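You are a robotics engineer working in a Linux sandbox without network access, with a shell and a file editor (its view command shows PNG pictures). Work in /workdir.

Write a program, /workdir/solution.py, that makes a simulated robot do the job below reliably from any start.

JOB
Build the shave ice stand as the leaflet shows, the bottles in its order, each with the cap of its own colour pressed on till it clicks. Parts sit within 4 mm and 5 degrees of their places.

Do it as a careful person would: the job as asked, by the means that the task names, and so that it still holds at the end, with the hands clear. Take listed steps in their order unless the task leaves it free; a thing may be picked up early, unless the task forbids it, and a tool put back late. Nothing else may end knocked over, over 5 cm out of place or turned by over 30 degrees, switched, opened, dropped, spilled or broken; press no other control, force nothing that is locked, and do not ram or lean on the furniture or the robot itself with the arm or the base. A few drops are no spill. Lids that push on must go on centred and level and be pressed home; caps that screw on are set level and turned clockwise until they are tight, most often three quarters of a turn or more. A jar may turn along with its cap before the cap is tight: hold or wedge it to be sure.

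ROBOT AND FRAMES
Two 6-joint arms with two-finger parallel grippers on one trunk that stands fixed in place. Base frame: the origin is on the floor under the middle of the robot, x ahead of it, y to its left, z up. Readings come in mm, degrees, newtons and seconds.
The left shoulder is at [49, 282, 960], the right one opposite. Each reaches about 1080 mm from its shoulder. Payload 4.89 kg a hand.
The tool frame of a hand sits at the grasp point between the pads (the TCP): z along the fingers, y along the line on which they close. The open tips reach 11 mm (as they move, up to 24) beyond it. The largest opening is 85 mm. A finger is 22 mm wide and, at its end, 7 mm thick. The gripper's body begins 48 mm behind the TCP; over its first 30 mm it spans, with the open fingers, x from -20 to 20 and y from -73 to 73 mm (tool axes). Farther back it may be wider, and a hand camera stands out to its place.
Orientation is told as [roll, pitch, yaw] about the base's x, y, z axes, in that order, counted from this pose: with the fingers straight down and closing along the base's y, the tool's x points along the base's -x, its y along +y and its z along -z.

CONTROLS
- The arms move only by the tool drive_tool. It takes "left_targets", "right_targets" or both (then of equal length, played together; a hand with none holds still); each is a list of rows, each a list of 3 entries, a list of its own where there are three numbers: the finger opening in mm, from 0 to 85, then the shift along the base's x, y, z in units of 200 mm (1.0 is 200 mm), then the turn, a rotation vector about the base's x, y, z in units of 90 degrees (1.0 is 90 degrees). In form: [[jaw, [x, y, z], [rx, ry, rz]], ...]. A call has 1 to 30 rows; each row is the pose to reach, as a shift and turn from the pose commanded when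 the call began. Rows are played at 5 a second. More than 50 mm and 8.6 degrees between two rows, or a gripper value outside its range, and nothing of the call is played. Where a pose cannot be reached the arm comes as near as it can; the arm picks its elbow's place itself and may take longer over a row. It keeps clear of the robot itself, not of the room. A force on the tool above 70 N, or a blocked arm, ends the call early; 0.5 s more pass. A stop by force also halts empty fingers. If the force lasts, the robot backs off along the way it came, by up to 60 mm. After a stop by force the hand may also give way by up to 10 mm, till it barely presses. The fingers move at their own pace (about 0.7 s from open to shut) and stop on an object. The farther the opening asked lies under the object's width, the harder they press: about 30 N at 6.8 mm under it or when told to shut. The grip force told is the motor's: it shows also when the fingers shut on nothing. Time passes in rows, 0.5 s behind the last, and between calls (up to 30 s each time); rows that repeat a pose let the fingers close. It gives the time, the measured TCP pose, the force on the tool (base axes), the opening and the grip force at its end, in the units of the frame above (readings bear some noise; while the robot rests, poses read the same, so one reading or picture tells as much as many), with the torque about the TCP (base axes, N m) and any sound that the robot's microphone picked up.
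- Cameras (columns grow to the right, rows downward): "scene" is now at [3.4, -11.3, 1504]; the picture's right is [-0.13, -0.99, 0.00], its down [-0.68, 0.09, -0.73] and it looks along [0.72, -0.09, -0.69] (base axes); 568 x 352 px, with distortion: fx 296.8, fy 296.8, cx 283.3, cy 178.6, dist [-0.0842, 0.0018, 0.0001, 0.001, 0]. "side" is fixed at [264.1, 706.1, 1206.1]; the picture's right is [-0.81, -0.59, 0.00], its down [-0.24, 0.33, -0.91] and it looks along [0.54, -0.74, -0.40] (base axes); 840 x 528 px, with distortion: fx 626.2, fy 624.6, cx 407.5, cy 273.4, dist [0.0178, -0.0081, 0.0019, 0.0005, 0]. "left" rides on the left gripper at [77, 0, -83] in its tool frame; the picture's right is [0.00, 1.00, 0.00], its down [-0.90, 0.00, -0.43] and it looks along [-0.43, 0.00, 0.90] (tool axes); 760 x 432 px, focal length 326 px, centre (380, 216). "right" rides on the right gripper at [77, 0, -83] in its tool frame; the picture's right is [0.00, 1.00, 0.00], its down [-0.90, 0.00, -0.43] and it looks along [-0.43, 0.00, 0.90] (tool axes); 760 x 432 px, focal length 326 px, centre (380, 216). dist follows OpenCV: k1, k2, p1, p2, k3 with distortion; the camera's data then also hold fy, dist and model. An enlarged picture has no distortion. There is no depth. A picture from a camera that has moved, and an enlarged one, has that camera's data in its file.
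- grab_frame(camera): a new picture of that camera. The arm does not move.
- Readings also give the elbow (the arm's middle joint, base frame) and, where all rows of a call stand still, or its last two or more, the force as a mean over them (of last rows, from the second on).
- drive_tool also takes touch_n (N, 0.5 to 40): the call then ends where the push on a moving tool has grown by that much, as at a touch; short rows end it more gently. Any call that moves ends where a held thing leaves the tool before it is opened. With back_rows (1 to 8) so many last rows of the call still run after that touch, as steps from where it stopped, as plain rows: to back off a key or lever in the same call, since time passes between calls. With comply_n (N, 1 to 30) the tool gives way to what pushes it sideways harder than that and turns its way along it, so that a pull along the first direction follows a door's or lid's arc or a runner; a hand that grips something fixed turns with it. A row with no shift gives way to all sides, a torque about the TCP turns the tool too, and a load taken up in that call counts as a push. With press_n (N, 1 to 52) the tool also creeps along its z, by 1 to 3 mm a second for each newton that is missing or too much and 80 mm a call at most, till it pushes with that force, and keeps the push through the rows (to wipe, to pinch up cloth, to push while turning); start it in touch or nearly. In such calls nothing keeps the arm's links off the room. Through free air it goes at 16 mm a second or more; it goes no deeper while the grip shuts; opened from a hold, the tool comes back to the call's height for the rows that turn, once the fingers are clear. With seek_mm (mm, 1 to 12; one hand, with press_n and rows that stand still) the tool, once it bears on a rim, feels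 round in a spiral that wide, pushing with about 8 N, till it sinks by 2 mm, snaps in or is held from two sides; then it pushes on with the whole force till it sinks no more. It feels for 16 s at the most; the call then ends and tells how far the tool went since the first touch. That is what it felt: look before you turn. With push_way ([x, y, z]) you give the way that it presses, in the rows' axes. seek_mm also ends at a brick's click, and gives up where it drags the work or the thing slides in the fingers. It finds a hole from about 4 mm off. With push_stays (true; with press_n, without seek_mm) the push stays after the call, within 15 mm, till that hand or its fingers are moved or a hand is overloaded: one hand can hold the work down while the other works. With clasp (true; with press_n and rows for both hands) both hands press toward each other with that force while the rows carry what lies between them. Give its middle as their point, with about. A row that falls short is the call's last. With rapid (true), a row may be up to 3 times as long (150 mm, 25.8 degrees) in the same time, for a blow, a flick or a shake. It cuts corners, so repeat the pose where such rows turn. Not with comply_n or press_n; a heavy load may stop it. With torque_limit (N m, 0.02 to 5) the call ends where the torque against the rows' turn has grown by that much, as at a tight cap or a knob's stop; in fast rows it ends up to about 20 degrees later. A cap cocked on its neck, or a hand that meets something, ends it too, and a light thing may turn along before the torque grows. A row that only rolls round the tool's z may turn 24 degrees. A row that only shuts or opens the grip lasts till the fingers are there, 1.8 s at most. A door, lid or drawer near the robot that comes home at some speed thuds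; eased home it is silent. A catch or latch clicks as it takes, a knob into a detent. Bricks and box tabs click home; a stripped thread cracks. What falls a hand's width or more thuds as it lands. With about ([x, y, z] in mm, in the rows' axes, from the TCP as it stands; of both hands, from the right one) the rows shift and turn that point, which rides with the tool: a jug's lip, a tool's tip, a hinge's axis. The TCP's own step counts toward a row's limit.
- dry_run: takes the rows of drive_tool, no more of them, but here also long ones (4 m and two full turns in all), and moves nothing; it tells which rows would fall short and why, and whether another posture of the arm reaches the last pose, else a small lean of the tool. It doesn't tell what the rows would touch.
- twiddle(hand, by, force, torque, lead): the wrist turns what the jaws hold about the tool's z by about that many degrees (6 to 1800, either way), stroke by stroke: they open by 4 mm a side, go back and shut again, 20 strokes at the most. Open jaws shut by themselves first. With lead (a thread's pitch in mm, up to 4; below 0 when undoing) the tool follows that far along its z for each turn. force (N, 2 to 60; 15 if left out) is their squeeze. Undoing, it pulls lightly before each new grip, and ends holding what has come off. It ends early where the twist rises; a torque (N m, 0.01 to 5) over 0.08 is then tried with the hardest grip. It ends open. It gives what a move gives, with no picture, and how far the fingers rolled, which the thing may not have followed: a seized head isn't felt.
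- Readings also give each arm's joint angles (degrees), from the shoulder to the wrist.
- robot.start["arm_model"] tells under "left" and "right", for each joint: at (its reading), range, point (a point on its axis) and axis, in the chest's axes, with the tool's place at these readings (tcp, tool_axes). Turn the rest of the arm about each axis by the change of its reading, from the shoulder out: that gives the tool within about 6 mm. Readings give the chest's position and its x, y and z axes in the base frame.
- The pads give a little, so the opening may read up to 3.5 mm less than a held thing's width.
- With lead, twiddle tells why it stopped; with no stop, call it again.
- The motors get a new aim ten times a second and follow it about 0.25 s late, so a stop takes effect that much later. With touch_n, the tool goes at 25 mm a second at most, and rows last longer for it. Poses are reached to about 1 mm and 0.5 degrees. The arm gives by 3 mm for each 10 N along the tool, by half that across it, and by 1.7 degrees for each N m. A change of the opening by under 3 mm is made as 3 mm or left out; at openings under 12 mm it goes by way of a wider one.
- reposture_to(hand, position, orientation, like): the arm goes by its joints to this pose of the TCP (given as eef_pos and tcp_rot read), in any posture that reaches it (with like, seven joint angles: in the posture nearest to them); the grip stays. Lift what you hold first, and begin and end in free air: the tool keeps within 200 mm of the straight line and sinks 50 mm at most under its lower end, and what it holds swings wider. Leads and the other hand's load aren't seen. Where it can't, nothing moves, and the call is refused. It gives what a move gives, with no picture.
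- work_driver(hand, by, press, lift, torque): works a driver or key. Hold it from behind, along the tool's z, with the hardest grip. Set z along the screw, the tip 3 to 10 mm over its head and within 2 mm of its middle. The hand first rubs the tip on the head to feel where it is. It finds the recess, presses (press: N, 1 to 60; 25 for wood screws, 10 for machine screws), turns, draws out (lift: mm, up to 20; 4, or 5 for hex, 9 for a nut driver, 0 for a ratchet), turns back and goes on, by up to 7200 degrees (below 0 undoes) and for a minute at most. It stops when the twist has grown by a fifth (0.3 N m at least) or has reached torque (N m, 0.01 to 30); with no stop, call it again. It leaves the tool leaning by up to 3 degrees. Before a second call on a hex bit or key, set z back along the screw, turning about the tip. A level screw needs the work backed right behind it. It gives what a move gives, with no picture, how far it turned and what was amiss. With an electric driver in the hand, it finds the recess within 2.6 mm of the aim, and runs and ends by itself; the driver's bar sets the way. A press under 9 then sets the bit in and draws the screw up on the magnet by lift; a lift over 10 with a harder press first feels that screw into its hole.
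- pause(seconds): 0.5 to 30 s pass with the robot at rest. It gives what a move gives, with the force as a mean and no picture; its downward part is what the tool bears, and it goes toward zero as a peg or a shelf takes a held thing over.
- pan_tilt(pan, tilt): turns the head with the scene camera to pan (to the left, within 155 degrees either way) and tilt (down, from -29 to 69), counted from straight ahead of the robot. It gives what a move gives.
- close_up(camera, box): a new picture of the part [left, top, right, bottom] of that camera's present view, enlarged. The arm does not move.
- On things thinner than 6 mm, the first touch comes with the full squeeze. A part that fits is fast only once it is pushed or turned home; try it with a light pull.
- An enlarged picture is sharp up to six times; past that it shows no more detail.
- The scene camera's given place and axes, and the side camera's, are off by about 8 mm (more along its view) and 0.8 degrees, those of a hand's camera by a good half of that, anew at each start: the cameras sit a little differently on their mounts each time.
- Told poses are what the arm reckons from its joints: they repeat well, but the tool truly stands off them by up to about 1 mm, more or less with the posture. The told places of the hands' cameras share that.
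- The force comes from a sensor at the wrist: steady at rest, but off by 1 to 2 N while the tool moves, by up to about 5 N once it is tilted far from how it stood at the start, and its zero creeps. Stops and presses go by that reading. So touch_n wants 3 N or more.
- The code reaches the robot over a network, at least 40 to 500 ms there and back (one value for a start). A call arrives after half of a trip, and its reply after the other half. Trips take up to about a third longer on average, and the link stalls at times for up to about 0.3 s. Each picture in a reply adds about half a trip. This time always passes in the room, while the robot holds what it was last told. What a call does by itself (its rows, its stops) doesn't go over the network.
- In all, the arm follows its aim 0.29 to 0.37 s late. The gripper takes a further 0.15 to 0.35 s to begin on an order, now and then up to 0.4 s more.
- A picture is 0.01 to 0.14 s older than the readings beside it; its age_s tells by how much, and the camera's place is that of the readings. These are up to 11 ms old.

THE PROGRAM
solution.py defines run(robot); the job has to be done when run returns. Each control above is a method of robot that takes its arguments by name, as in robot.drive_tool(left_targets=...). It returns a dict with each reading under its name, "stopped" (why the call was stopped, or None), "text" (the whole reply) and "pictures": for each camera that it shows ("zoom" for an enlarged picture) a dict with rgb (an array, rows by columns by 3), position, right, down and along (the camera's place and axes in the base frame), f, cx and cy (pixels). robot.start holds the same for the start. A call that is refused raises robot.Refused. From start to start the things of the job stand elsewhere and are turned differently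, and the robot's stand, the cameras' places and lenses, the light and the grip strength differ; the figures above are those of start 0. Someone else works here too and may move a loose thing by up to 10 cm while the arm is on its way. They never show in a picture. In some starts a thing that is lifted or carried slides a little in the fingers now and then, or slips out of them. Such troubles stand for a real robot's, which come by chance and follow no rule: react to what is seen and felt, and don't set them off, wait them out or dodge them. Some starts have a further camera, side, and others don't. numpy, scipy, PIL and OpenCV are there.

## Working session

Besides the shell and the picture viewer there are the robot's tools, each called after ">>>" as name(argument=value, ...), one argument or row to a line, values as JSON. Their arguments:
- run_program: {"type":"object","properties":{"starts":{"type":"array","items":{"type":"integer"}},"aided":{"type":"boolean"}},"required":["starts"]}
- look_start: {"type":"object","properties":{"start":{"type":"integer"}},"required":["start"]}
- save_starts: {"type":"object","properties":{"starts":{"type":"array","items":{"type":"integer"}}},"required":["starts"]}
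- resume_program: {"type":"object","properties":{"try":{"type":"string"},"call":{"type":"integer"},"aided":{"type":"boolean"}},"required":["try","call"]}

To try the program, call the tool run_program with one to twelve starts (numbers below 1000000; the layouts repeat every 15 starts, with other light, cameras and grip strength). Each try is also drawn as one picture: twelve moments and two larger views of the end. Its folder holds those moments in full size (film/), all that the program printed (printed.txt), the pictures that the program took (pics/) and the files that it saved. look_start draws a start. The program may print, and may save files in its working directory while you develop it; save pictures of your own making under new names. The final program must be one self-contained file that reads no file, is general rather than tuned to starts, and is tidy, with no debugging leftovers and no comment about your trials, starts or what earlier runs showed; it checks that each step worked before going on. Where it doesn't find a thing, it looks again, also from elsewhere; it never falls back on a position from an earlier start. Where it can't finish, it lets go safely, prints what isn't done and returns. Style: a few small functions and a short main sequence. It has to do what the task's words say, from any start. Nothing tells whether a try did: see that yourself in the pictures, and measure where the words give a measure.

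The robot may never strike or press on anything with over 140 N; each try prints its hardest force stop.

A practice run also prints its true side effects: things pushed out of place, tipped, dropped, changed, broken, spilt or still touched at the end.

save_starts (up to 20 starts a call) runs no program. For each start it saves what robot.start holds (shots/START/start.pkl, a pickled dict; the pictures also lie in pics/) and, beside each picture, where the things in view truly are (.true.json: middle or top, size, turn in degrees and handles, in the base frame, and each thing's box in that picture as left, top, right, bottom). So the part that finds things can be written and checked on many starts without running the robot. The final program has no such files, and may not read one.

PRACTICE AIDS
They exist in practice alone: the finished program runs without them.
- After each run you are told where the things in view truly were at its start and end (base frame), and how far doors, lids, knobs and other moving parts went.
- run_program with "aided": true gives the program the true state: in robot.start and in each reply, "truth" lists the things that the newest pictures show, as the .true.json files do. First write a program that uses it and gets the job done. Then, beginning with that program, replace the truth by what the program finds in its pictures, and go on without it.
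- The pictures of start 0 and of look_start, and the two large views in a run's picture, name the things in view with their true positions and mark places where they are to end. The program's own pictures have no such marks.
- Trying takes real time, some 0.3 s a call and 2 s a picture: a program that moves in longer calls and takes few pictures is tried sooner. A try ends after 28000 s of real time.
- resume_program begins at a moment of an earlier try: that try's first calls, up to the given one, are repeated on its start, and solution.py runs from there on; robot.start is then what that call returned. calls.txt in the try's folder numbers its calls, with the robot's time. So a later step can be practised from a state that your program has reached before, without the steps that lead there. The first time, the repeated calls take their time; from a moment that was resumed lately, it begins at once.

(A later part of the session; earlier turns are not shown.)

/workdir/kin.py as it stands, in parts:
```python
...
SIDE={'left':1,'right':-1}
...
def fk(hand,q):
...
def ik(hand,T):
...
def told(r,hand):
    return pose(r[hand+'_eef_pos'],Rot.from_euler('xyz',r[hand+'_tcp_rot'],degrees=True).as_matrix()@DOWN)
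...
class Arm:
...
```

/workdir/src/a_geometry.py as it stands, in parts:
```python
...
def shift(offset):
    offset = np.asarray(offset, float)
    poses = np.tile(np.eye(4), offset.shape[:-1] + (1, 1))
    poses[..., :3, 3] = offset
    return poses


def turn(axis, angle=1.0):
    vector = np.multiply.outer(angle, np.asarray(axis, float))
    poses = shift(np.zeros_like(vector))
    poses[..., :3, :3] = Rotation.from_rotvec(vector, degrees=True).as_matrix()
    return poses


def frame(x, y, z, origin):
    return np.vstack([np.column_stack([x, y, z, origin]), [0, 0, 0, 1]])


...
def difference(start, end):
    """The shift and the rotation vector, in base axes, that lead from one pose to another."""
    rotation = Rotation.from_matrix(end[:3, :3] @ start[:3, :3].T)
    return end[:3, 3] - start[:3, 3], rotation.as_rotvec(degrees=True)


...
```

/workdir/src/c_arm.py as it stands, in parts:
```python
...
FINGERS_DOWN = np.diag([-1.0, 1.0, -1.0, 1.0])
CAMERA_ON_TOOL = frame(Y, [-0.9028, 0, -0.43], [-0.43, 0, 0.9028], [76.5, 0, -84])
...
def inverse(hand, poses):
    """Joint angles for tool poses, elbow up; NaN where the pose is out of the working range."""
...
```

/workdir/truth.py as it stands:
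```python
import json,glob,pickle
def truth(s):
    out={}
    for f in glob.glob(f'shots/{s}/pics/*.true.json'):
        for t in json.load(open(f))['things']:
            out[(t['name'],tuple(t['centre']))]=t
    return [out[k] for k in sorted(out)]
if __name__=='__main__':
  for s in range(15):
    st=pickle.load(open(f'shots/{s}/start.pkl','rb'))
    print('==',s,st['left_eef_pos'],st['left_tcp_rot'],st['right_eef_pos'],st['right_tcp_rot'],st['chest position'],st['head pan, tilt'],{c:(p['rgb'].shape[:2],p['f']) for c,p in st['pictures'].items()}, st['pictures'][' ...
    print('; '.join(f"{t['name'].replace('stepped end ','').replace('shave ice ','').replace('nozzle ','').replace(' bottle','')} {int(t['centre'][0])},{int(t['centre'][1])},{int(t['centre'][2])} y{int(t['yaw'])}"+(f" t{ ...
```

```bash
cd /workdir && cat geo0.py && cat metro.py && cat showlog.py mont.py
```

```text
import numpy as np, cv2
from numpy.linalg import inv, norm
from scipy.spatial.transform import Rotation as Rot
UP=np.array([0,0,1.])
def pose(p=(0,0,0),R=np.eye(3)):
    T=np.eye(4);T[:3,:3]=R;T[:3,3]=p;return T
def turn(axis,deg): return Rot.from_rotvec(np.radians(deg)*np.asarray(axis,float)).as_matrix()
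def twist(x): return pose(x[:3],Rot.from_rotvec(x[3:],degrees=True).as_matrix())
def moved(T,P): return P@T[:3,:3].T+T[:3,3]
def oval(rx,ry=None,at=(0,0),n=32):
    a=np.arange(n)*2*np.pi/n
    return np.c_[rx*np.cos(a),(ry or rx)*np.sin(a)]+at
def oblong(w,d,at=(0,0)): return np.array([[-w,-d],[w,-d],[w,d],[-w,d]])/2+at
class Outline:
    STEP=0.25
    def __init__(s,rings):
        s.rings=rings;s.table=None
    def distance(s,uv):
        if s.table is None:
            pts=np.vstack(s.rings);s.low,s.high=pts.min(0)-5,pts.max(0)+5
            img=np.zeros(((s.high-s.low)/s.STEP+2).astype(int)[::-1],np.uint8)
            cv2.fillPoly(img,[np.int32((r-s.low)/s.STEP*16) for r in s.rings],1,shift=4)
            s.table=(cv2.distanceTransform(1-img,cv2.DIST_L2,5)-cv2.distanceTransform(img,cv2.DIST_L2,5)+img)*s.STEP
        near=np.clip(uv,s.low,s.high);i=((near-s.low)/s.STEP+.5).astype(int)
        return s.table[i[...,1],i[...,0]]+norm(uv-near,axis=-1)
def level(ring,z): return np.c_[ring,np.full(len(ring),z)]
def loop(P): return np.stack([P,np.roll(P,-1,0)],1)
class Prism:
    def __init__(s,rings,lo,hi,axes=(0,1,2)):
        s.rings=[np.array(r,float) for r in rings];s.lo,s.hi,s.axes=lo,hi,list(axes);s.outline=Outline(s.rings)
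    def distance(s,P):
        P=P[...,s.axes];a=s.outline.distance(P[...,:2]);b=np.maximum(s.lo-P[...,2],P[...,2]-s.hi)
        return np.hypot(np.maximum(a,0),np.maximum(b,0))+np.minimum(np.maximum(a,b),0)
    def edges(s,eye):
        out=[]
        for r in s.rings:
            A,B=level(r,s.lo),level(r,s.hi);out+=[loop(A),loop(B)]
            if len(r)<10: out.append(np.stack([A,B],1))
        return np.vstack(out)[...,np.argsort(s.axes)]
class Lathe:
    def __init__(s,profile,at=(0,0)):
        s.profile=np.array(profile,float);s.at=np.array(at,float)
        s.outline=Outline([np.vstack([s.profile,s.profile[::-1]*[-1,1]])])
    def distance(s,P):
        return s.outline.distance(np.stack([norm(P[...,:2]-s.at,axis=-1),P[...,2]],-1))
    def edges(s,eye):
        out=[loop(level(oval(r,at=s.at,n=48),z)) for r,z in s.profile if r>0]
        e=eye[:2]-s.at;az=np.arctan2(e[1],e[0])
        for (r0,z0),(r1,z1) in zip(s.profile,s.profile[1:]):
            if z1>z0+.5:
                c=(r0+(r1-r0)*(eye[2]-z0)/(z1-z0))/norm(e)
                for a in az+np.array([-1,1])*np.arccos(np.clip(c,-1,1)):
                    u=np.array([np.cos(a),np.sin(a)])
                    out.append([[[*(s.at+r0*u),z0],[*(s.at+r1*u),z1*(abs(c)<1)+z0*(abs(c)>=1)]]] if abs(c)<1 else [[[0,0,0],[0,0,0]]])
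        return np.vstack(out)
def sdf(solids,P): return np.min([s.distance(P) for s in solids],0)
def hidden(solids,P,eye):
    ray=eye-P;far=norm(ray,axis=1);ray=ray/far[:,None];t=np.full(len(P),1.);out=np.zeros(len(P),bool);live=np.arange(len(P))
    for _ in range(80):
        d=sdf(solids,P[live]+ray[live]*t[live,None]);out[live]=d<-.3
        t[live]+=np.maximum(d,.7);live=live[~out[live]&(t[live]<far[live])]
        if not len(live):break
    return out
class View:
    def __init__(s,p):
        s.told=pose(p['position'],np.array([p['right'],p['down'],p['along']]).T)
        s.told[:3,:3]=Rot.from_matrix(s.told[:3,:3]).as_matrix()
        s.f=p['f'];s.c=np.array([p['cx'],p['cy']])-.5;s.rgb=p['rgb'];s.size=np.array(s.rgb.shape[1::-1])
        s.feat=s.rgb.astype(np.float32)@np.float32([[.33,.6,.3],[.33,-.6,.3],[.33,0,-.6]]);s.blur={}
    def project(s,C,P):
        Q=(P-C[:3,3])@C[:3,:3];return Q[...,:2]/np.maximum(Q[...,2:],1)*s.f+s.c
    def offers(s,uv,n,step):
        k=round(step,1)
        if k not in s.blur: s.blur[k]=cv2.GaussianBlur(s.feat,(0,0),.7*k)
        offs=np.arange(-12,13)*step;t=n[:,::-1]*[1,-1]
        g=np.float32(uv[:,None,None]+n[:,None,None]*offs[:,None,None]+t[:,None,None]*(np.arange(-2,3)*step)[:,None]).reshape(len(uv),-1,2)
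        prof=cv2.remap(s.blur[k],g,None,cv2.INTER_LINEAR,borderMode=cv2.BORDER_REPLICATE).reshape(len(uv),25,5,3).mean(2)
        G=norm(prof[:,2:]-prof[:,:-2],axis=2);a,b,c=G[:,:-2],G[:,1:-1],G[:,2:]
        peak=(b>a)&(b>=c);where=offs[2:-2]+step*.5*(a-c)/np.where(peak,a-2*b+c,-1)*peak
        return where,peak*b**2/(b**2+8**2)*np.sqrt(b/30)
from geo0 import *
import pickle,sys
from showlog import sheet
np.set_printoptions(precision=2,suppress=True,linewidth=200)
L=pickle.load(open('runs/004_start0/log.pkl','rb'))
D=dict(b0=2,op=1.2,bw=360,bd=190,bh=15,sx=160,sy=-15,sw=21,sd=139,swo=29,sdo=147,sh=21,gy=78,gw=63,gd=29,gwo=71,gdo=37,gh=25,
 r5p=56,r5r=21,r5q=160,r5s=5,r3p=90,r3r=21,r3q=160,r3s=5,klo=20,khi=44,ky=0,kp=36,kp2=-36,kr=4,kr2=2,kh=15,kc=2.5,
 br=19,bz1=82,bz2=98,bn=9.5,bi=7.5,bt=111,cr=13,ch=18,cn=5,ct=2.3,ci=10,cd=15,ctop=40,
 ur0=15,ur1=24,uz=50,ur2=29,ut=59,fw=60,fd=26,fh=22,pw=10,pd=10,py=0,ow=65,oh=21,oz=165,oy0=-4,oy1=4)
def shapes(d):
    class X:pass
    p=X();p.__dict__.update(d)
    peg=lambda y,z:Lathe([(0,z),(p.kr,z),(p.kr,z+p.kh-p.kc),(p.kr2,z+p.kh),(0,z+p.kh)],(0,y))
    return dict(
     base=[Prism([oblong(p.bw,p.bd)],p.b0,p.bh)]+[Prism([oblong(p.swo,p.sdo,(x,p.sy)),oblong(p.sw,p.sd,(x,p.sy))],p.bh,p.sh) for x in (-p.sx,p.sx)]+[Prism([oblong(p.gwo,p.gdo,(0,p.gy)),oblong(p.gw,p.gd,(0,p.gy))],p.bh,p.gh)],
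     rail5=[Prism([oblong(348,54)]+[oval(p.r5r,at=(k*p.r5p,0),n=48) for k in range(-2,3)]+[oval(p.r5s,at=(k*p.r5q,0)) for k in (-1,1)],0,10)],
     rail3=[Prism([oblong(348,54)]+[oval(p.r3r,at=(k*p.r3p,0),n=48) for k in range(-1,2)]+[oval(p.r3s,at=(k*p.r3q,0)) for k in (-1,1)],0,10)],
     block=[Prism([[(-68,0),(68,0),(68,p.khi),(p.ky,p.khi),(p.ky,p.klo),(-68,p.klo)]],-9,9,(1,2,0)),peg(p.kp,p.khi),peg(p.kp2,p.klo)],
     bottle=[Lathe([(0,0),(p.br,0),(p.br,p.bz1),(p.bn,p.bz2),(p.bn,p.bt),(p.bi,p.bt),(p.bi,70),(0,70)])],
     cap=[Lathe([(0,p.cd),(p.ci,p.cd),(p.ci,0),(p.cr,0),(p.cr,p.ch),(p.cn,p.ch),(p.ct,p.ctop),(0,p.ctop)])],
     cup=[Lathe([(0,0),(p.ur0,0),(p.ur1,p.uz),(p.ur2,p.ut),(p.ur1-1.5,p.uz),(p.ur0-1.2,1.5),(0,1.5)])],
     sign=[Prism([oblong(p.fw,p.fd)],0,p.fh),Prism([oblong(p.pw,p.pd,(0,p.py))],p.fh,p.oz-p.oh),Prism([np.c_[oval(p.ow,1,n=48)[:,0],p.oz+p.oh*np.sign(oval(1,1,n=48)[:,1])*np.abs(oval(1,1,n=48)[:,1])**p.op]],p.oy0,p.oy1,(0,2,1))])
Y=lambda x,y,a:pose([x,y,740],turn(UP,a))
capR=turn(UP,0)@turn([1,0,0],-114)
OBJ=dict(base=Y(865,-100,-90),rail5=Y(675,109,-87),rail3=Y(680,-300,-91),block=Y(626,-214,0),bottle=Y(776,327,0),cup=Y(738,-557,0),sign=Y(902,-405,-53),cap=pose(np.array([759,150,750])-20*(turn(UP,3)@capR)[:,2],turn(UP,3)@capR))
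SEE={'base':[0,1,2,3,4,5,31,32,33,34,35,36,37,38,39],'rail5':[10,11,12,13,22],'rail3':[44,31,35,40],'block':[40,41,42,43,44],'bottle':[14,15,16,22],'cap':[17,18,19,20],'cup':[45,46],'sign':[47,48,49,50,51,52]}
V={k:View(l['pic']) for k,l in enumerate(L)}
S=dict(D);S.update({f'{o}#{i}':0. for o in list(OBJ)+['left','right'] for i in range(6)})
def vec(S,o): return np.array([S[f'{o}#{i}'] for i in range(6)])
def cam(S,k): return V[k].told@twist(vec(S,L[k]['hand']))
def obj(S,o):
    F=pose(OBJ[o][:3,3]);return F@twist(vec(S,o))@inv(F)@OBJ[o]
def segs(S,sh,o,k):
    T=obj(S,o);eye=moved(inv(T),cam(S,k)[:3,3]);return np.vstack([s.edges(eye) for s in sh[o]]),T,eye
def samples(S,sh,o,k):
    E,T,eye=segs(S,sh,o,k);v=V[k];C=cam(S,k)
    ln=norm(E[:,1]-E[:,0],axis=1);cum=np.cumsum(ln);sp=max(6*norm(eye)/v.f,cum[-1]/2500);at=np.arange(sp/2,cum[-1],sp);i=np.searchsorted(cum,at);t=1-(cum[i]-at)/ln[i]
    P=E[i,0]+(E[i,1]-E[i,0])*t[:,None];uv=v.project(C,moved(T,P));d=v.project(C,moved(T,P+(E[i,1]-E[i,0])/ln[i,None]*.1))-uv
    n=d[:,::-1]*[1,-1]/norm(d,axis=1)[:,None]
    ok=(uv>3).all(1)&(uv<v.size-4).all(1);ok[ok]=~hidden(sh[o],P[ok],eye)
    return i[ok],t[ok],uv[ok],n[ok],norm(P[ok]-eye,axis=1)/v.f
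def fit(objs,free,sig,stages):
    pairs=[(o,k) for o in objs for k in SEE[o]]
    for reach in stages:
        sh=shapes(S);M=[(o,k,*samples(S,sh,o,k)) for o,k in pairs];M=[m for m in M if len(m[2])>5]
        def res(S):
            sh=shapes(S);out=[]
            for o,k,i,t,uv,n,mm in M:
                E,T,_=segs(S,sh,o,k);out.append(((V[k].project(cam(S,k),moved(T,E[i,0]+(E[i,1]-E[i,0])*t[:,None]))-uv)*n).sum(1)*mm)
            return np.concatenate(out)
        J=np.stack([res({**S,f:S[f]+.01})/.01 for f in free],1)
        W,A,SG=[],[],[]
        for o,k,i,t,uv,n,mm in M:
            step=max(1,reach/np.median(mm)/10);w,a=V[k].offers(uv,n,step);W.append(w*mm[:,None]);A.append(a);SG.append(np.maximum(reach/2.5,mm*.7))
        W,A,SG=np.vstack(W),np.vstack(A),np.concatenate(SG)
        x0=np.array([S[f]-D.get(f,0) for f in free]);P=np.array([1/sig(f)**2 for f in free]);dx=np.zeros(len(free))
        for it in range(12):
            s=SG*(1-.04*it);a=A*np.exp(-.5*((W-(J@dx)[:,None])/s[:,None])**2);tot=a.sum(1);tg=(a*W).sum(1)/(tot+1e-9);w=tot/(tot+.15)/s**2/10
            dx=np.linalg.solve((J.T*w)@J+np.diag(P),(J.T*w)@tg-P*x0)
        for f,d in zip(free,dx):S[f]+=d
        print(reach,'rms',np.sqrt(np.average((tg-J@dx)**2,weights=w)).round(3),'support',(tot/(tot+.15)).mean().round(2))
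def draw(ks,out,cols=2,scale=1):
    sh=shapes(S);ims=[]
    for k in ks:
        im=V[k].rgb.copy()
        for o in SEE:
            if k in SEE[o]:
                for p in samples(S,sh,o,k)[2]: cv2.circle(im,tuple(np.int32(p*16)),16,(255,0,255) if o!='cup' else (0,255,0),-1,cv2.LINE_AA,4)
        ims.append(im)
    sheet(ims,[str(k) for k in ks],out,cols,scale)
def sig(f):
    if '#' not in f:return 5
    o,i=f.split('#');i=int(i)
    if o in('left','right'):return [4,4,4,.5,.5,.5][i]
    if o=='cap':return [3,3,1,3,3,10][i]
    return [1,1,.3,.05,.05,.5][i]
six=lambda *os:[f'{o}#{i}' for o in os for i in range(6)]
if __name__=='__main__':
    fit(['base','rail5','rail3'],six('left','right','base','rail5','rail3'),sig,[12,8,5,3])
    print(vec(S,'left'),vec(S,'right'))
    pickle.dump(S,open('S.pkl','wb'))
    draw([4,32,39,10,44,41,14,18,45,47,48,49],'v/a.png',3,.75)
import pickle,sys
from PIL import Image,ImageDraw
def sheet(ims,labels,out,cols,scale=1):
    ims=[Image.fromarray(i) for i in ims]
    ims=[i.resize((int(i.width*scale),int(i.height*scale)),Image.LANCZOS) for i in ims]
    w=max(i.width for i in ims);h=max(i.height for i in ims)
    W=Image.new('RGB',(w*cols,h*((len(ims)+cols-1)//cols)))
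    for k,i in enumerate(ims):
        ImageDraw.Draw(i).text((3,3),labels[k],fill=(255,255,0))
        W.paste(i,((k%cols)*w,(k//cols)*h))
    W.save(out)
if __name__=='__main__':
    L=pickle.load(open(sys.argv[1],'rb'))
    if len(sys.argv)==2: print(' '.join(f"{k}:{l['name']}" for k,l in enumerate(L)))
    else:
        ids=[int(a) for a in sys.argv[5:]]
        sheet([L[k]['pic']['rgb'] for k in ids],[f"{k} {L[k]['name']}" for k in ids],sys.argv[2],int(sys.argv[3]),float(sys.argv[4]))
import sys
from PIL import Image, ImageDraw
def mont(files,out,cols=2,scale=1.0,label=True):
    ims=[Image.open(f).convert('RGB') for f in files]
    ims=[i.resize((int(i.width*scale),int(i.height*scale)),Image.LANCZOS) for i in ims]
    w=max(i.width for i in ims);h=max(i.height for i in ims)
    W=Image.new('RGB',(w*cols,h*((len(ims)+cols-1)//cols)))
    for k,i in enumerate(ims):
        if label: ImageDraw.Draw(i).text((3,3),files[k].split('/')[-1],fill=(255,255,0))
        W.paste(i,((k%cols)*w,(k//cols)*h))
    W.save(out)
if __name__=='__main__':
    mont(sys.argv[4:],sys.argv[1],int(sys.argv[2]),float(sys.argv[3]))
```

View /workdir/start0/pics/000_side.png

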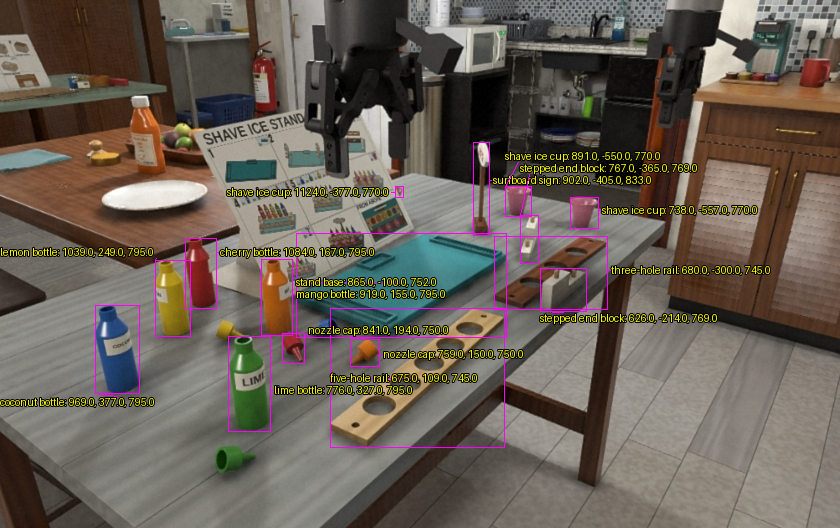

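```bash
cd /workdir && ls runs/003_start3/pics && python mont.py v/a.png 2 1.4 runs/003_start3/pics/*zoom.png && python -c "
import json,glob
f=sorted(glob.glob('shots/0/pics/*scene*.true.json'))[0]
d=json.load(open(f));print(d.keys());print(d['things'][:3])
print(open(sorted(glob.glob('runs/003_start3/pics/*zoom.json'))[0]).read())
"; cat runs/003_start3/calls.txt | cut -c1-250; python truth.py | grep -v '^==' | sed -n '1p;4p'
```

```text
000_left.json
000_left.png
000_right.json
000_right.png
000_scene.json
000_scene.png
000_side.json
000_side.png
004_scene.json
004_scene.png
005_zoom.json
005_zoom.png
006_zoom.json
006_zoom.png
007_zoom.json
007_zoom.png
dict_keys(['time_s', 'things'])
[{'name': 'stand base', 'centre': [865.0, -100.0, 752.0], 'size': [360.0, 190.0, 25.0], 'yaw': -90.0, 'tilt': 0, 'foot_top_z': [740.0, 765.0], 'box': [229, 149, 327, 191]}, {'name': 'five-hole rail', 'centre': [675.0, 109.0, 745.0], 'size': [348.0, 54.0, 10.0], 'yaw': -87.0, 'tilt': 0, 'foot_top_z': [740.0, 750.0], 'box': [167, 197, 272, 226]}, {'name': 'three-hole rail', 'centre': [680.0, -300.0, 745.0], 'size': [348.0, 54.0, 10.0], 'yaw': -91.0, 'tilt': 0, 'foot_top_z': [740.0, 750.0], 'box': [288, 190, 389, 210]}]
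{"position": [5.6, -7.2, 1507.2], "right": [-0.078, -0.997, 0.0], "down": [-0.6598, 0.0516, -0.7496], "along": [0.7473, -0.0585, -0.6619], "f": 1246.6, "cx": 273.4, "cy": 365.3, "age_s": 0.092}
1 1.5 s drive_tool
2 5.6 s drive_tool
3 6.1 s grab_frame
4 6.7 s close_up
5 7.4 s close_up
6 8.1 s close_up
cherry 1084,167,795 y2; coconut 969,377,795 y-73; five-hole rail 675,109,745 y-87; lemon 1039,249,795 y147; lime 776,327,795 y-98; mango 919,155,795 y-41; cap 759,150,750 y93 t114; cap 841,194,750 y178 t114; cup 738,-557,770 y23; cup 891,-550,770 y109; cup 1124,-377,770 y-76; stand base 865,-100,752 y-90; block 626,-214,769 y0; block 767,-365,769 y-160; surfboard sign 902,-405,833 y-53; three-hole rail 680,-300,745 y-91
cherry 816,317,795 y177; coconut 949,203,795 y-26; five-hole rail 669,150,745 y-94; lemon 788,245,795 y-179; lime 855,215,795 y-136; mango 1053,290,795 y53; cap 960,355,750 y-147 t114; cap 1107,195,750 y-96 t114; cup 747,-467,770 y148; cup 941,-511,770 y-162; cup 1057,-403,770 y-163; stand base 901,-50,752 y-91; block 786,-363,769 y82; block 802,-268,769 y-93; surfboard sign 915,-324,833 y-95; three-hole rail 662,-225,745 y-88
```

View /workdir/v/a.png

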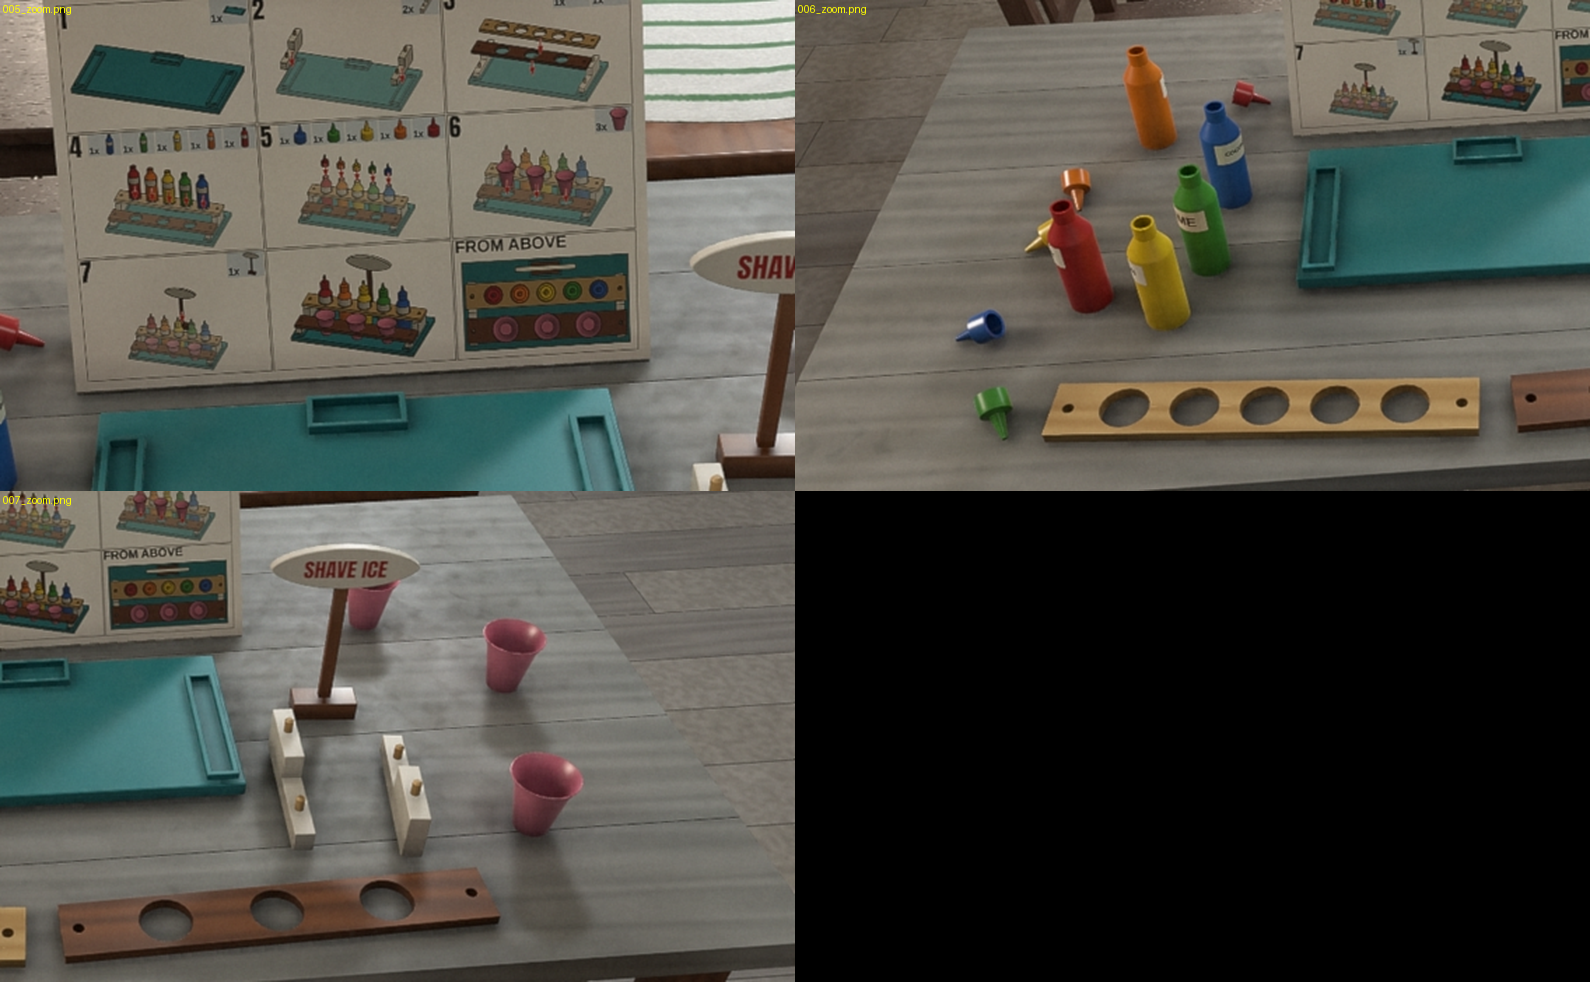

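```bash
cd /workdir && python - <<'E'
import pickle,numpy as np
exec(open('src/a_geometry.py').read());exec(open('src/c_arm.py').read())
np.set_printoptions(precision=2,suppress=True,linewidth=200)
L=pickle.load(open('runs/004_start0/log.pkl','rb'))
for k in range(0,53,4):
    l=L[k];p=l['pic']
    if l['camera']=='side':continue
    C=frame(p['right'],p['down'],p['along'],p['position']);M=inv(l['tool'])@C
    print(k,l['hand'],*difference(CAMERA_ON_TOOL,M))
def tool(p,h=0,t=0,s=0): return shift(p)@turn(Z,h)@turn(Y,-t)@turn(Z,s)@FINGERS_DOWN
for a in [((620,330,1110),0,10,0),((840,330,1040),0,8,0),((760,420,1060),0,0,-70),((760,60,1040),-25,20,0),((760,-20,1020),-25,5,95),((400,560,1100),0,0,0)]:
    print(a,inverse('left',tool(*a)))
E
head -c 1500 runs/004_start0/calls.txt; python showlog.py runs/004_start0/log.pkl; python showlog.py runs/004_start0/log.pkl v/a.png 2 1 0 6 7 8
```

```text
0 left [ 0.22 -0.05  0.29] [ 0.01 -0.05  0.03]
4 left [ 0.28 -0.34  0.8 ] [-0.02 -0.04 -0.04]
8 left [ 0.16 -0.02  0.42] [-0.   -0.02 -0.02]
12 left [ 0.13 -0.02  0.37] [ 0.03 -0.   -0.07]
16 left [ 0.34 -0.01  0.43] [-0.    0.01  0.02]
20 left [ 0.1  -0.17  0.54] [-0.01  0.01 -0.05]
24 left [-0.09 -0.17  0.53] [-0.03 -0.02 -0.05]
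28 left [-0.09 -0.17  0.53] [-0.02 -0.02 -0.05]
32 right [-0.25  0.27 -0.87] [-0.02 -0.05 -0.03]
36 right [-0.31  0.77 -1.2 ] [-0.05 -0.02  0.01]
40 right [-0.28  0.92 -1.19] [ 0.06 -0.05 -0.04]
44 right [-0.72  0.84 -1.39] [ 0.06 -0.05 -0.05]
48 right [-0.14  0.66 -1.13] [ 0.01 -0.03 -0.04]
52 right [-0.24  0.57 -1.12] [ 0.02 -0.03 -0.06]
((620, 330, 1110), 0, 10, 0) [ -4.91   2.91  94.93 107.8   89.15  -4.84]
((840, 330, 1040), 0, 8, 0) [ -3.39  36.11  59.4  103.49  89.53  -3.36]
((760, 420, 1060), 0, 0, -70) [-11.04  27.55  67.54  95.09  90.   -81.04]
((760, 60, 1040), -25, 20, 0) [ 16.51  30.62  72.98 123.4   87.11  -7.98]
((760, -20, 1020), -25, 5, 95) [22.77 45.49 45.32 95.81 89.81 92.78]
((400, 560, 1100), 0, 0, 0) [-43.75 -20.56 112.89  92.33  90.   -43.75]
1 3.3 s drive_tool
2 4.7 s drive_tool
3 7.9 s drive_tool
4 9.5 s drive_tool
5 10.0 s grab_frame
6 10.6 s close_up
7 12.5 s drive_tool
8 16.7 s drive_tool
9 18.4 s drive_tool
10 18.9 s grab_frame
11 19.6 s close_up
12 21.4 s drive_tool
13 26.4 s drive_tool
14 28.8 s drive_tool
15 30.4 s drive_tool
16 30.8 s close_up
17 32.7 s drive_tool
18 36.5 s drive_tool
19 38.2 s drive_tool
20 38.6 s close_up
21 40.4 s drive_tool
22 42.6 s drive_tool
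23 44.2 s drive_tool
24 44.7 s close_up
25 45.5 s close_up
26 46.1 s close_up
27 46.8 s close_up
28 48.6 s drive_tool
29 53.0 s drive_tool
30 54.6 s drive_tool
31 55.0 s close_up
32 55.7 s close_up
33 56.4 s close_up
34 58.3 s drive_tool
35 63.5 s drive_tool
36 65.1 s drive_tool
37 65.7 s close_up
38 67.5 s drive_tool
39 72.8 s drive_tool
40 74.4 s drive_tool
41 74.8 s close_up
42 76.7 s drive_tool
43 81.7 s drive_tool
44 83.5 s drive_tool
45 85.2 s drive_tool
46 85.6 s close_up
47 86.2 s close_up
48 88.0 s drive_tool
49 92.1 s drive_tool
50 93.7 s drive_tool
51 94.1 s close_up
52 96.0 s drive_tool
53 101.0 s drive_tool
54 103.5 s drive_tool
55 105.1 s drive_tool
56 105.5 s close_up
57 107.4 s drive_tool
58 112.4 s drive_tool
59 113.9 s drive_tool
60 115.5 s drive_tool
61 115.9 s close_up
62 117.8 s drive_tool
63 122.8 s drive_tool
64 127.8 s drive_tool
65 129.4 s drive_tool
66 131.1 s drive_tool
67 131.5 s close_up
68 135.5 s drive_tool
69 137.0 s drive_tool
70 138.4 s pause
71 139.8 s drive_tool
72 140.3 s close_up
73 140.9 s grab_frame
74 10:base_full 1:base 2:base_full 3:base 4:socketL 5:socketL 6:leaf 7:leafA 8:leafB 9:leafC 10:rail5 11:rail5a 12:rail5b 13:rail5 14:lime 15:lime 16:limeneck 17:caporange 18:caporange 19:caporange 20:caporange 21:grip85 22:fingers85 23:grip50 24:fingers50 25:grip26 26:fingers26 27:grip0 28:fingers0 29:grip26 30:grip85 31:base_full 32:base 33:base_full 34:base 35:base_full 36:base 37:base_full 38:base 39:socketS 40:block 41:block 42:peg 43:block 44:rail3 45:cup 46:cup 47:sign 48:signtop 49:signfoot 50:sign 51:signtop 52:signfoot
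```

View /workdir/v/a.png

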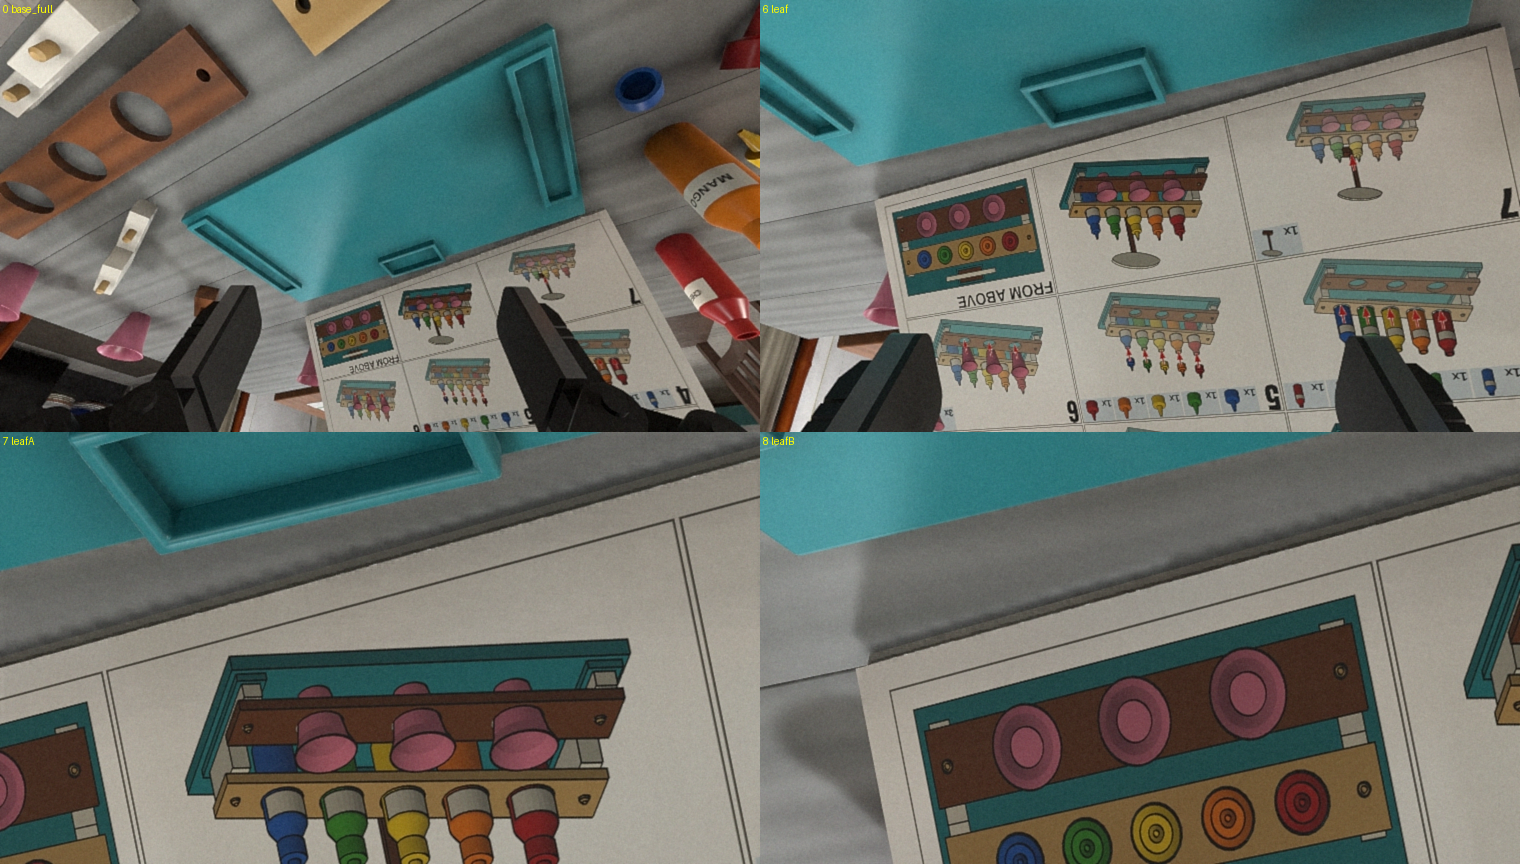

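```bash
cd /workdir && cat > exp2.py <<'E'
import pickle
def run(robot):
    arms={h:Arm(robot,h) for h in ('left','right')}
    LOG=[]
    def both(ps):
        Ts={}
        for h,T in ps.items():
            a,b=ik(h,arms[h].cmd),ik(h,T)
            Ts[h]=(a,b)
        n=int(max(max(np.abs(a-b).max()/5,np.linalg.norm(fk(h,a)[:3,3]-fk(h,b)[:3,3])/38) for h,(a,b) in Ts.items()))+1
        kw={}
        for h,(a,b) in Ts.items():
            s=arms[h];P=[fk(h,a+(b-a)*k/n) for k in list(range(1,n+1))+[n]]
            kw[h+'_targets']=[[85.,((T[:3,3]-s.cmd[:3,3])/200).tolist(),(Rot.from_matrix(T[:3,:3]@s.cmd[:3,:3].T).as_rotvec()/(np.pi/2)).tolist()] for T in P]
            s.cmd=P[-1]
        r=robot.drive_tool(**kw)
        if r['stopped']:print(r['stopped'])
        return r
    V=[((620,330,1110),0,10,0),((760,420,1060),0,0,-70),((840,330,1040),0,8,0),((760,60,1040),-25,20,0),((760,-20,1020),-25,5,95),((560,330,1100),0,0,20)]
    def mirror(h,v):
        s=SIDE[h];return tool(np.multiply(v[0],[1,s,1]),v[1]*s,v[2],v[3]*s)
    park=((400,560,1100),0,0,0)
    for h,o in (('left','right'),('right','left')):
        for k,v in enumerate(V):
            r=both({h:mirror(h,v),o:mirror(o,park)} if k==0 else {h:mirror(h,v)})
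            if k<5: LOG.append(dict(name=f'{h}{k}',hand=h,camera=h,pic=robot.grab_frame(camera=h)['pictures'][h],tool=told(r,h),width=r[h+'_width']))
    pickle.dump(LOG,open('log.pkl','wb'))
E
cat kin.py exp2.py > solution.py
```

```text
(no output)
```

>>> run_program(
  starts=[15,16,17],
)

```text
start 15: the program ran to its end; ended at 55 s after 22 calls; force stops 0; side effects: none; picture: runs/005_start15/film.png
truly, at the start (base frame, mm): stand base middle [865.0, -100.0, 752.0], turned -90.0 degrees; five-hole rail middle [675.0, 109.0, 745.0], turned -87.0 degrees; three-hole rail middle [680.0, -300.0, 745.0], turned -91.0 degrees; surfboard sign middle [902.0, -405.0, 833.0], turned -53.0 degrees; stepped end block middle [626.0, -214.0, 769.0], turned 0.0 degrees; stepped end block middle [767.0, -365.0, 769.0], turned -160.0 degrees; cherry bottle middle [1084.0, 167.0, 795.0], turned 2.0 degrees; mango bottle middle [919.0, 155.0, 795.0], turned -41.0 degrees; lemon bottle middle [1039.0, 249.0, 795.0], turned 147.0 degrees; lime bottle middle [776.0, 327.0, 795.0], turned -98.0 degrees; coconut bottle middle [969.0, 377.0, 795.0], turned -73.0 degrees; shave ice cup middle [738.0, -557.0, 770.0], turned 23.0 degrees; shave ice cup middle [891.0, -550.0, 770.0], turned 109.0 degrees; shave ice cup middle [1124.0, -377.0, 770.0], turned -76.0 degrees; nozzle cap middle [841.0, 194.0, 750.0], turned 178.0 degrees; nozzle cap middle [759.0, 150.0, 750.0], turned 93.0 degrees
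truly, at the end (base frame, mm): stand base middle [865.0, -100.0, 752.0], turned -90.0 degrees; five-hole rail middle [675.0, 109.0, 745.0], turned -87.0 degrees; three-hole rail middle [680.0, -300.0, 745.0], turned -91.0 degrees; surfboard sign middle [902.0, -405.0, 833.0], turned -53.0 degrees; stepped end block middle [626.0, -214.0, 769.0], turned 0.0 degrees; stepped end block middle [767.0, -365.0, 769.0], turned -160.0 degrees; cherry bottle middle [1084.0, 167.0, 795.0], turned 2.0 degrees; mango bottle middle [919.0, 155.0, 795.0], turned -41.0 degrees; lemon bottle middle [1039.0, 249.0, 795.0], turned 147.0 degrees; lime bottle middle [776.0, 327.0, 795.0], turned -98.0 degrees; coconut bottle middle [969.0, 377.0, 795.0], turned -73.0 degrees; shave ice cup middle [738.0, -557.0, 770.0], turned 23.0 degrees; shave ice cup middle [891.0, -550.0, 770.0], turned 109.0 degrees; shave ice cup middle [1124.0, -377.0, 770.0], turned -76.0 degrees; nozzle cap middle [841.0, 194.0, 750.0], turned 178.0 degrees; nozzle cap middle [759.0, 150.0, 750.0], turned 93.0 degrees

start 16: the program ran to its end; ended at 51 s after 22 calls; force stops 0; side effects: none; picture: runs/005_start16/film.png
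truly, at the start (base frame, mm): stand base middle [865.0, -100.0, 752.0], turned -90.0 degrees; five-hole rail middle [674.0, 102.0, 745.0], turned -94.0 degrees; three-hole rail middle [671.0, -285.0, 745.0], turned -94.0 degrees; surfboard sign middle [945.0, -380.0, 833.0], turned -69.0 degrees; stepped end block middle [745.0, -406.0, 769.0], turned -5.0 degrees; stepped end block middle [1055.0, -401.0, 769.0], turned 49.0 degrees; cherry bottle middle [709.0, 341.0, 795.0], turned 63.0 degrees; mango bottle middle [830.0, 276.0, 795.0], turned -153.0 degrees; lemon bottle middle [776.0, 421.0, 795.0], turned 133.0 degrees; lime bottle middle [826.0, 123.0, 795.0], turned 68.0 degrees; coconut bottle middle [922.0, 191.0, 795.0], turned -45.0 degrees; shave ice cup middle [707.0, -539.0, 770.0], turned 102.0 degrees; shave ice cup middle [812.0, -475.0, 770.0], turned -103.0 degrees; shave ice cup middle [1010.0, -578.0, 770.0], turned 36.0 degrees; nozzle cap middle [1071.0, 273.0, 750.0], turned 71.0 degrees; nozzle cap middle [898.0, 124.0, 750.0], turned 137.0 degrees
truly, at the end (base frame, mm): stand base middle [865.0, -100.0, 752.0], turned -90.0 degrees; five-hole rail middle [674.0, 102.0, 745.0], turned -94.0 degrees; three-hole rail middle [671.0, -285.0, 745.0], turned -94.0 degrees; surfboard sign middle [945.0, -380.0, 833.0], turned -69.0 degrees; stepped end block middle [745.0, -406.0, 769.0], turned -5.0 degrees; stepped end block middle [1055.0, -401.0, 769.0], turned 49.0 degrees; cherry bottle middle [709.0, 341.0, 795.0], turned 63.0 degrees; mango bottle middle [830.0, 276.0, 795.0], turned -153.0 degrees; lemon bottle middle [776.0, 421.0, 795.0], turned 133.0 degrees; lime bottle middle [826.0, 123.0, 795.0], turned 68.0 degrees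; coconut bottle middle [922.0, 191.0, 795.0], turned -45.0 degrees; shave ice cup middle [707.0, -539.0, 770.0], turned 102.0 degrees; shave ice cup middle [812.0, -475.0, 770.0], turned -103.0 degrees; shave ice cup middle [1010.0, -578.0, 770.0], turned 36.0 degrees; nozzle cap middle [1071.0, 273.0, 750.0], turned 71.0 degrees; nozzle cap middle [898.0, 124.0, 750.0], turned 137.0 degrees

start 17: the program ran to its end; ended at 51 s after 22 calls; force stops 0; side effects: none; picture: runs/005_start17/film.png
truly, at the start (base frame, mm): stand base middle [852.0, -35.0, 752.0], turned 94.0 degrees; five-hole rail middle [688.0, 131.0, 745.0], turned -86.0 degrees; three-hole rail middle [676.0, -234.0, 745.0], turned 92.0 degrees; surfboard sign middle [964.0, -347.0, 833.0], turned -63.0 degrees; stepped end block middle [821.0, -278.0, 769.0], turned -89.0 degrees; stepped end block middle [822.0, -360.0, 769.0], turned -77.0 degrees; cherry bottle middle [727.0, 384.0, 795.0], turned -42.0 degrees; mango bottle middle [996.0, 228.0, 795.0], turned -180.0 degrees; lemon bottle middle [897.0, 401.0, 795.0], turned -143.0 degrees; lime bottle middle [909.0, 226.0, 795.0], turned 77.0 degrees; coconut bottle middle [812.0, 386.0, 795.0], turned -157.0 degrees; shave ice cup middle [949.0, -503.0, 770.0], turned -11.0 degrees; shave ice cup middle [863.0, -574.0, 770.0], turned 96.0 degrees; shave ice cup middle [763.0, -478.0, 770.0], turned 117.0 degrees; nozzle cap middle [780.0, 220.0, 750.0], turned 69.0 degrees; nozzle cap middle [832.0, 244.0, 750.0], turned 163.0 degrees
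truly, at the end (base frame, mm): stand base middle [852.0, -35.0, 752.0], turned 94.0 degrees; five-hole rail middle [688.0, 131.0, 745.0], turned -86.0 degrees; three-hole rail middle [676.0, -234.0, 745.0], turned 92.0 degrees; surfboard sign middle [964.0, -347.0, 833.0], turned -63.0 degrees; stepped end block middle [821.0, -278.0, 769.0], turned -89.0 degrees; stepped end block middle [822.0, -360.0, 769.0], turned -77.0 degrees; cherry bottle middle [727.0, 384.0, 795.0], turned -42.0 degrees; mango bottle middle [996.0, 228.0, 795.0], turned -180.0 degrees; lemon bottle middle [897.0, 401.0, 795.0], turned -143.0 degrees; lime bottle middle [909.0, 226.0, 795.0], turned 77.0 degrees; coconut bottle middle [812.0, 386.0, 795.0], turned -157.0 degrees; shave ice cup middle [949.0, -503.0, 770.0], turned -11.0 degrees; shave ice cup middle [863.0, -574.0, 770.0], turned 96.0 degrees; shave ice cup middle [763.0, -478.0, 770.0], turned 117.0 degrees; nozzle cap middle [780.0, 220.0, 750.0], turned 69.0 degrees; nozzle cap middle [832.0, 244.0, 750.0], turned 163.0 degrees
```

```bash
cd /workdir; ls runs; tail -2 runs/*start15/calls.txt
```

```text
002_start0
003_start1
003_start10
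003_start11
003_start12
003_start2
003_start3
003_start4
003_start5
003_start6
003_start7
003_start8
003_start9
004_start0
005_start15
005_start16
005_start17
21 50.5 s grab_frame
22 55.1 s drive_tool
```

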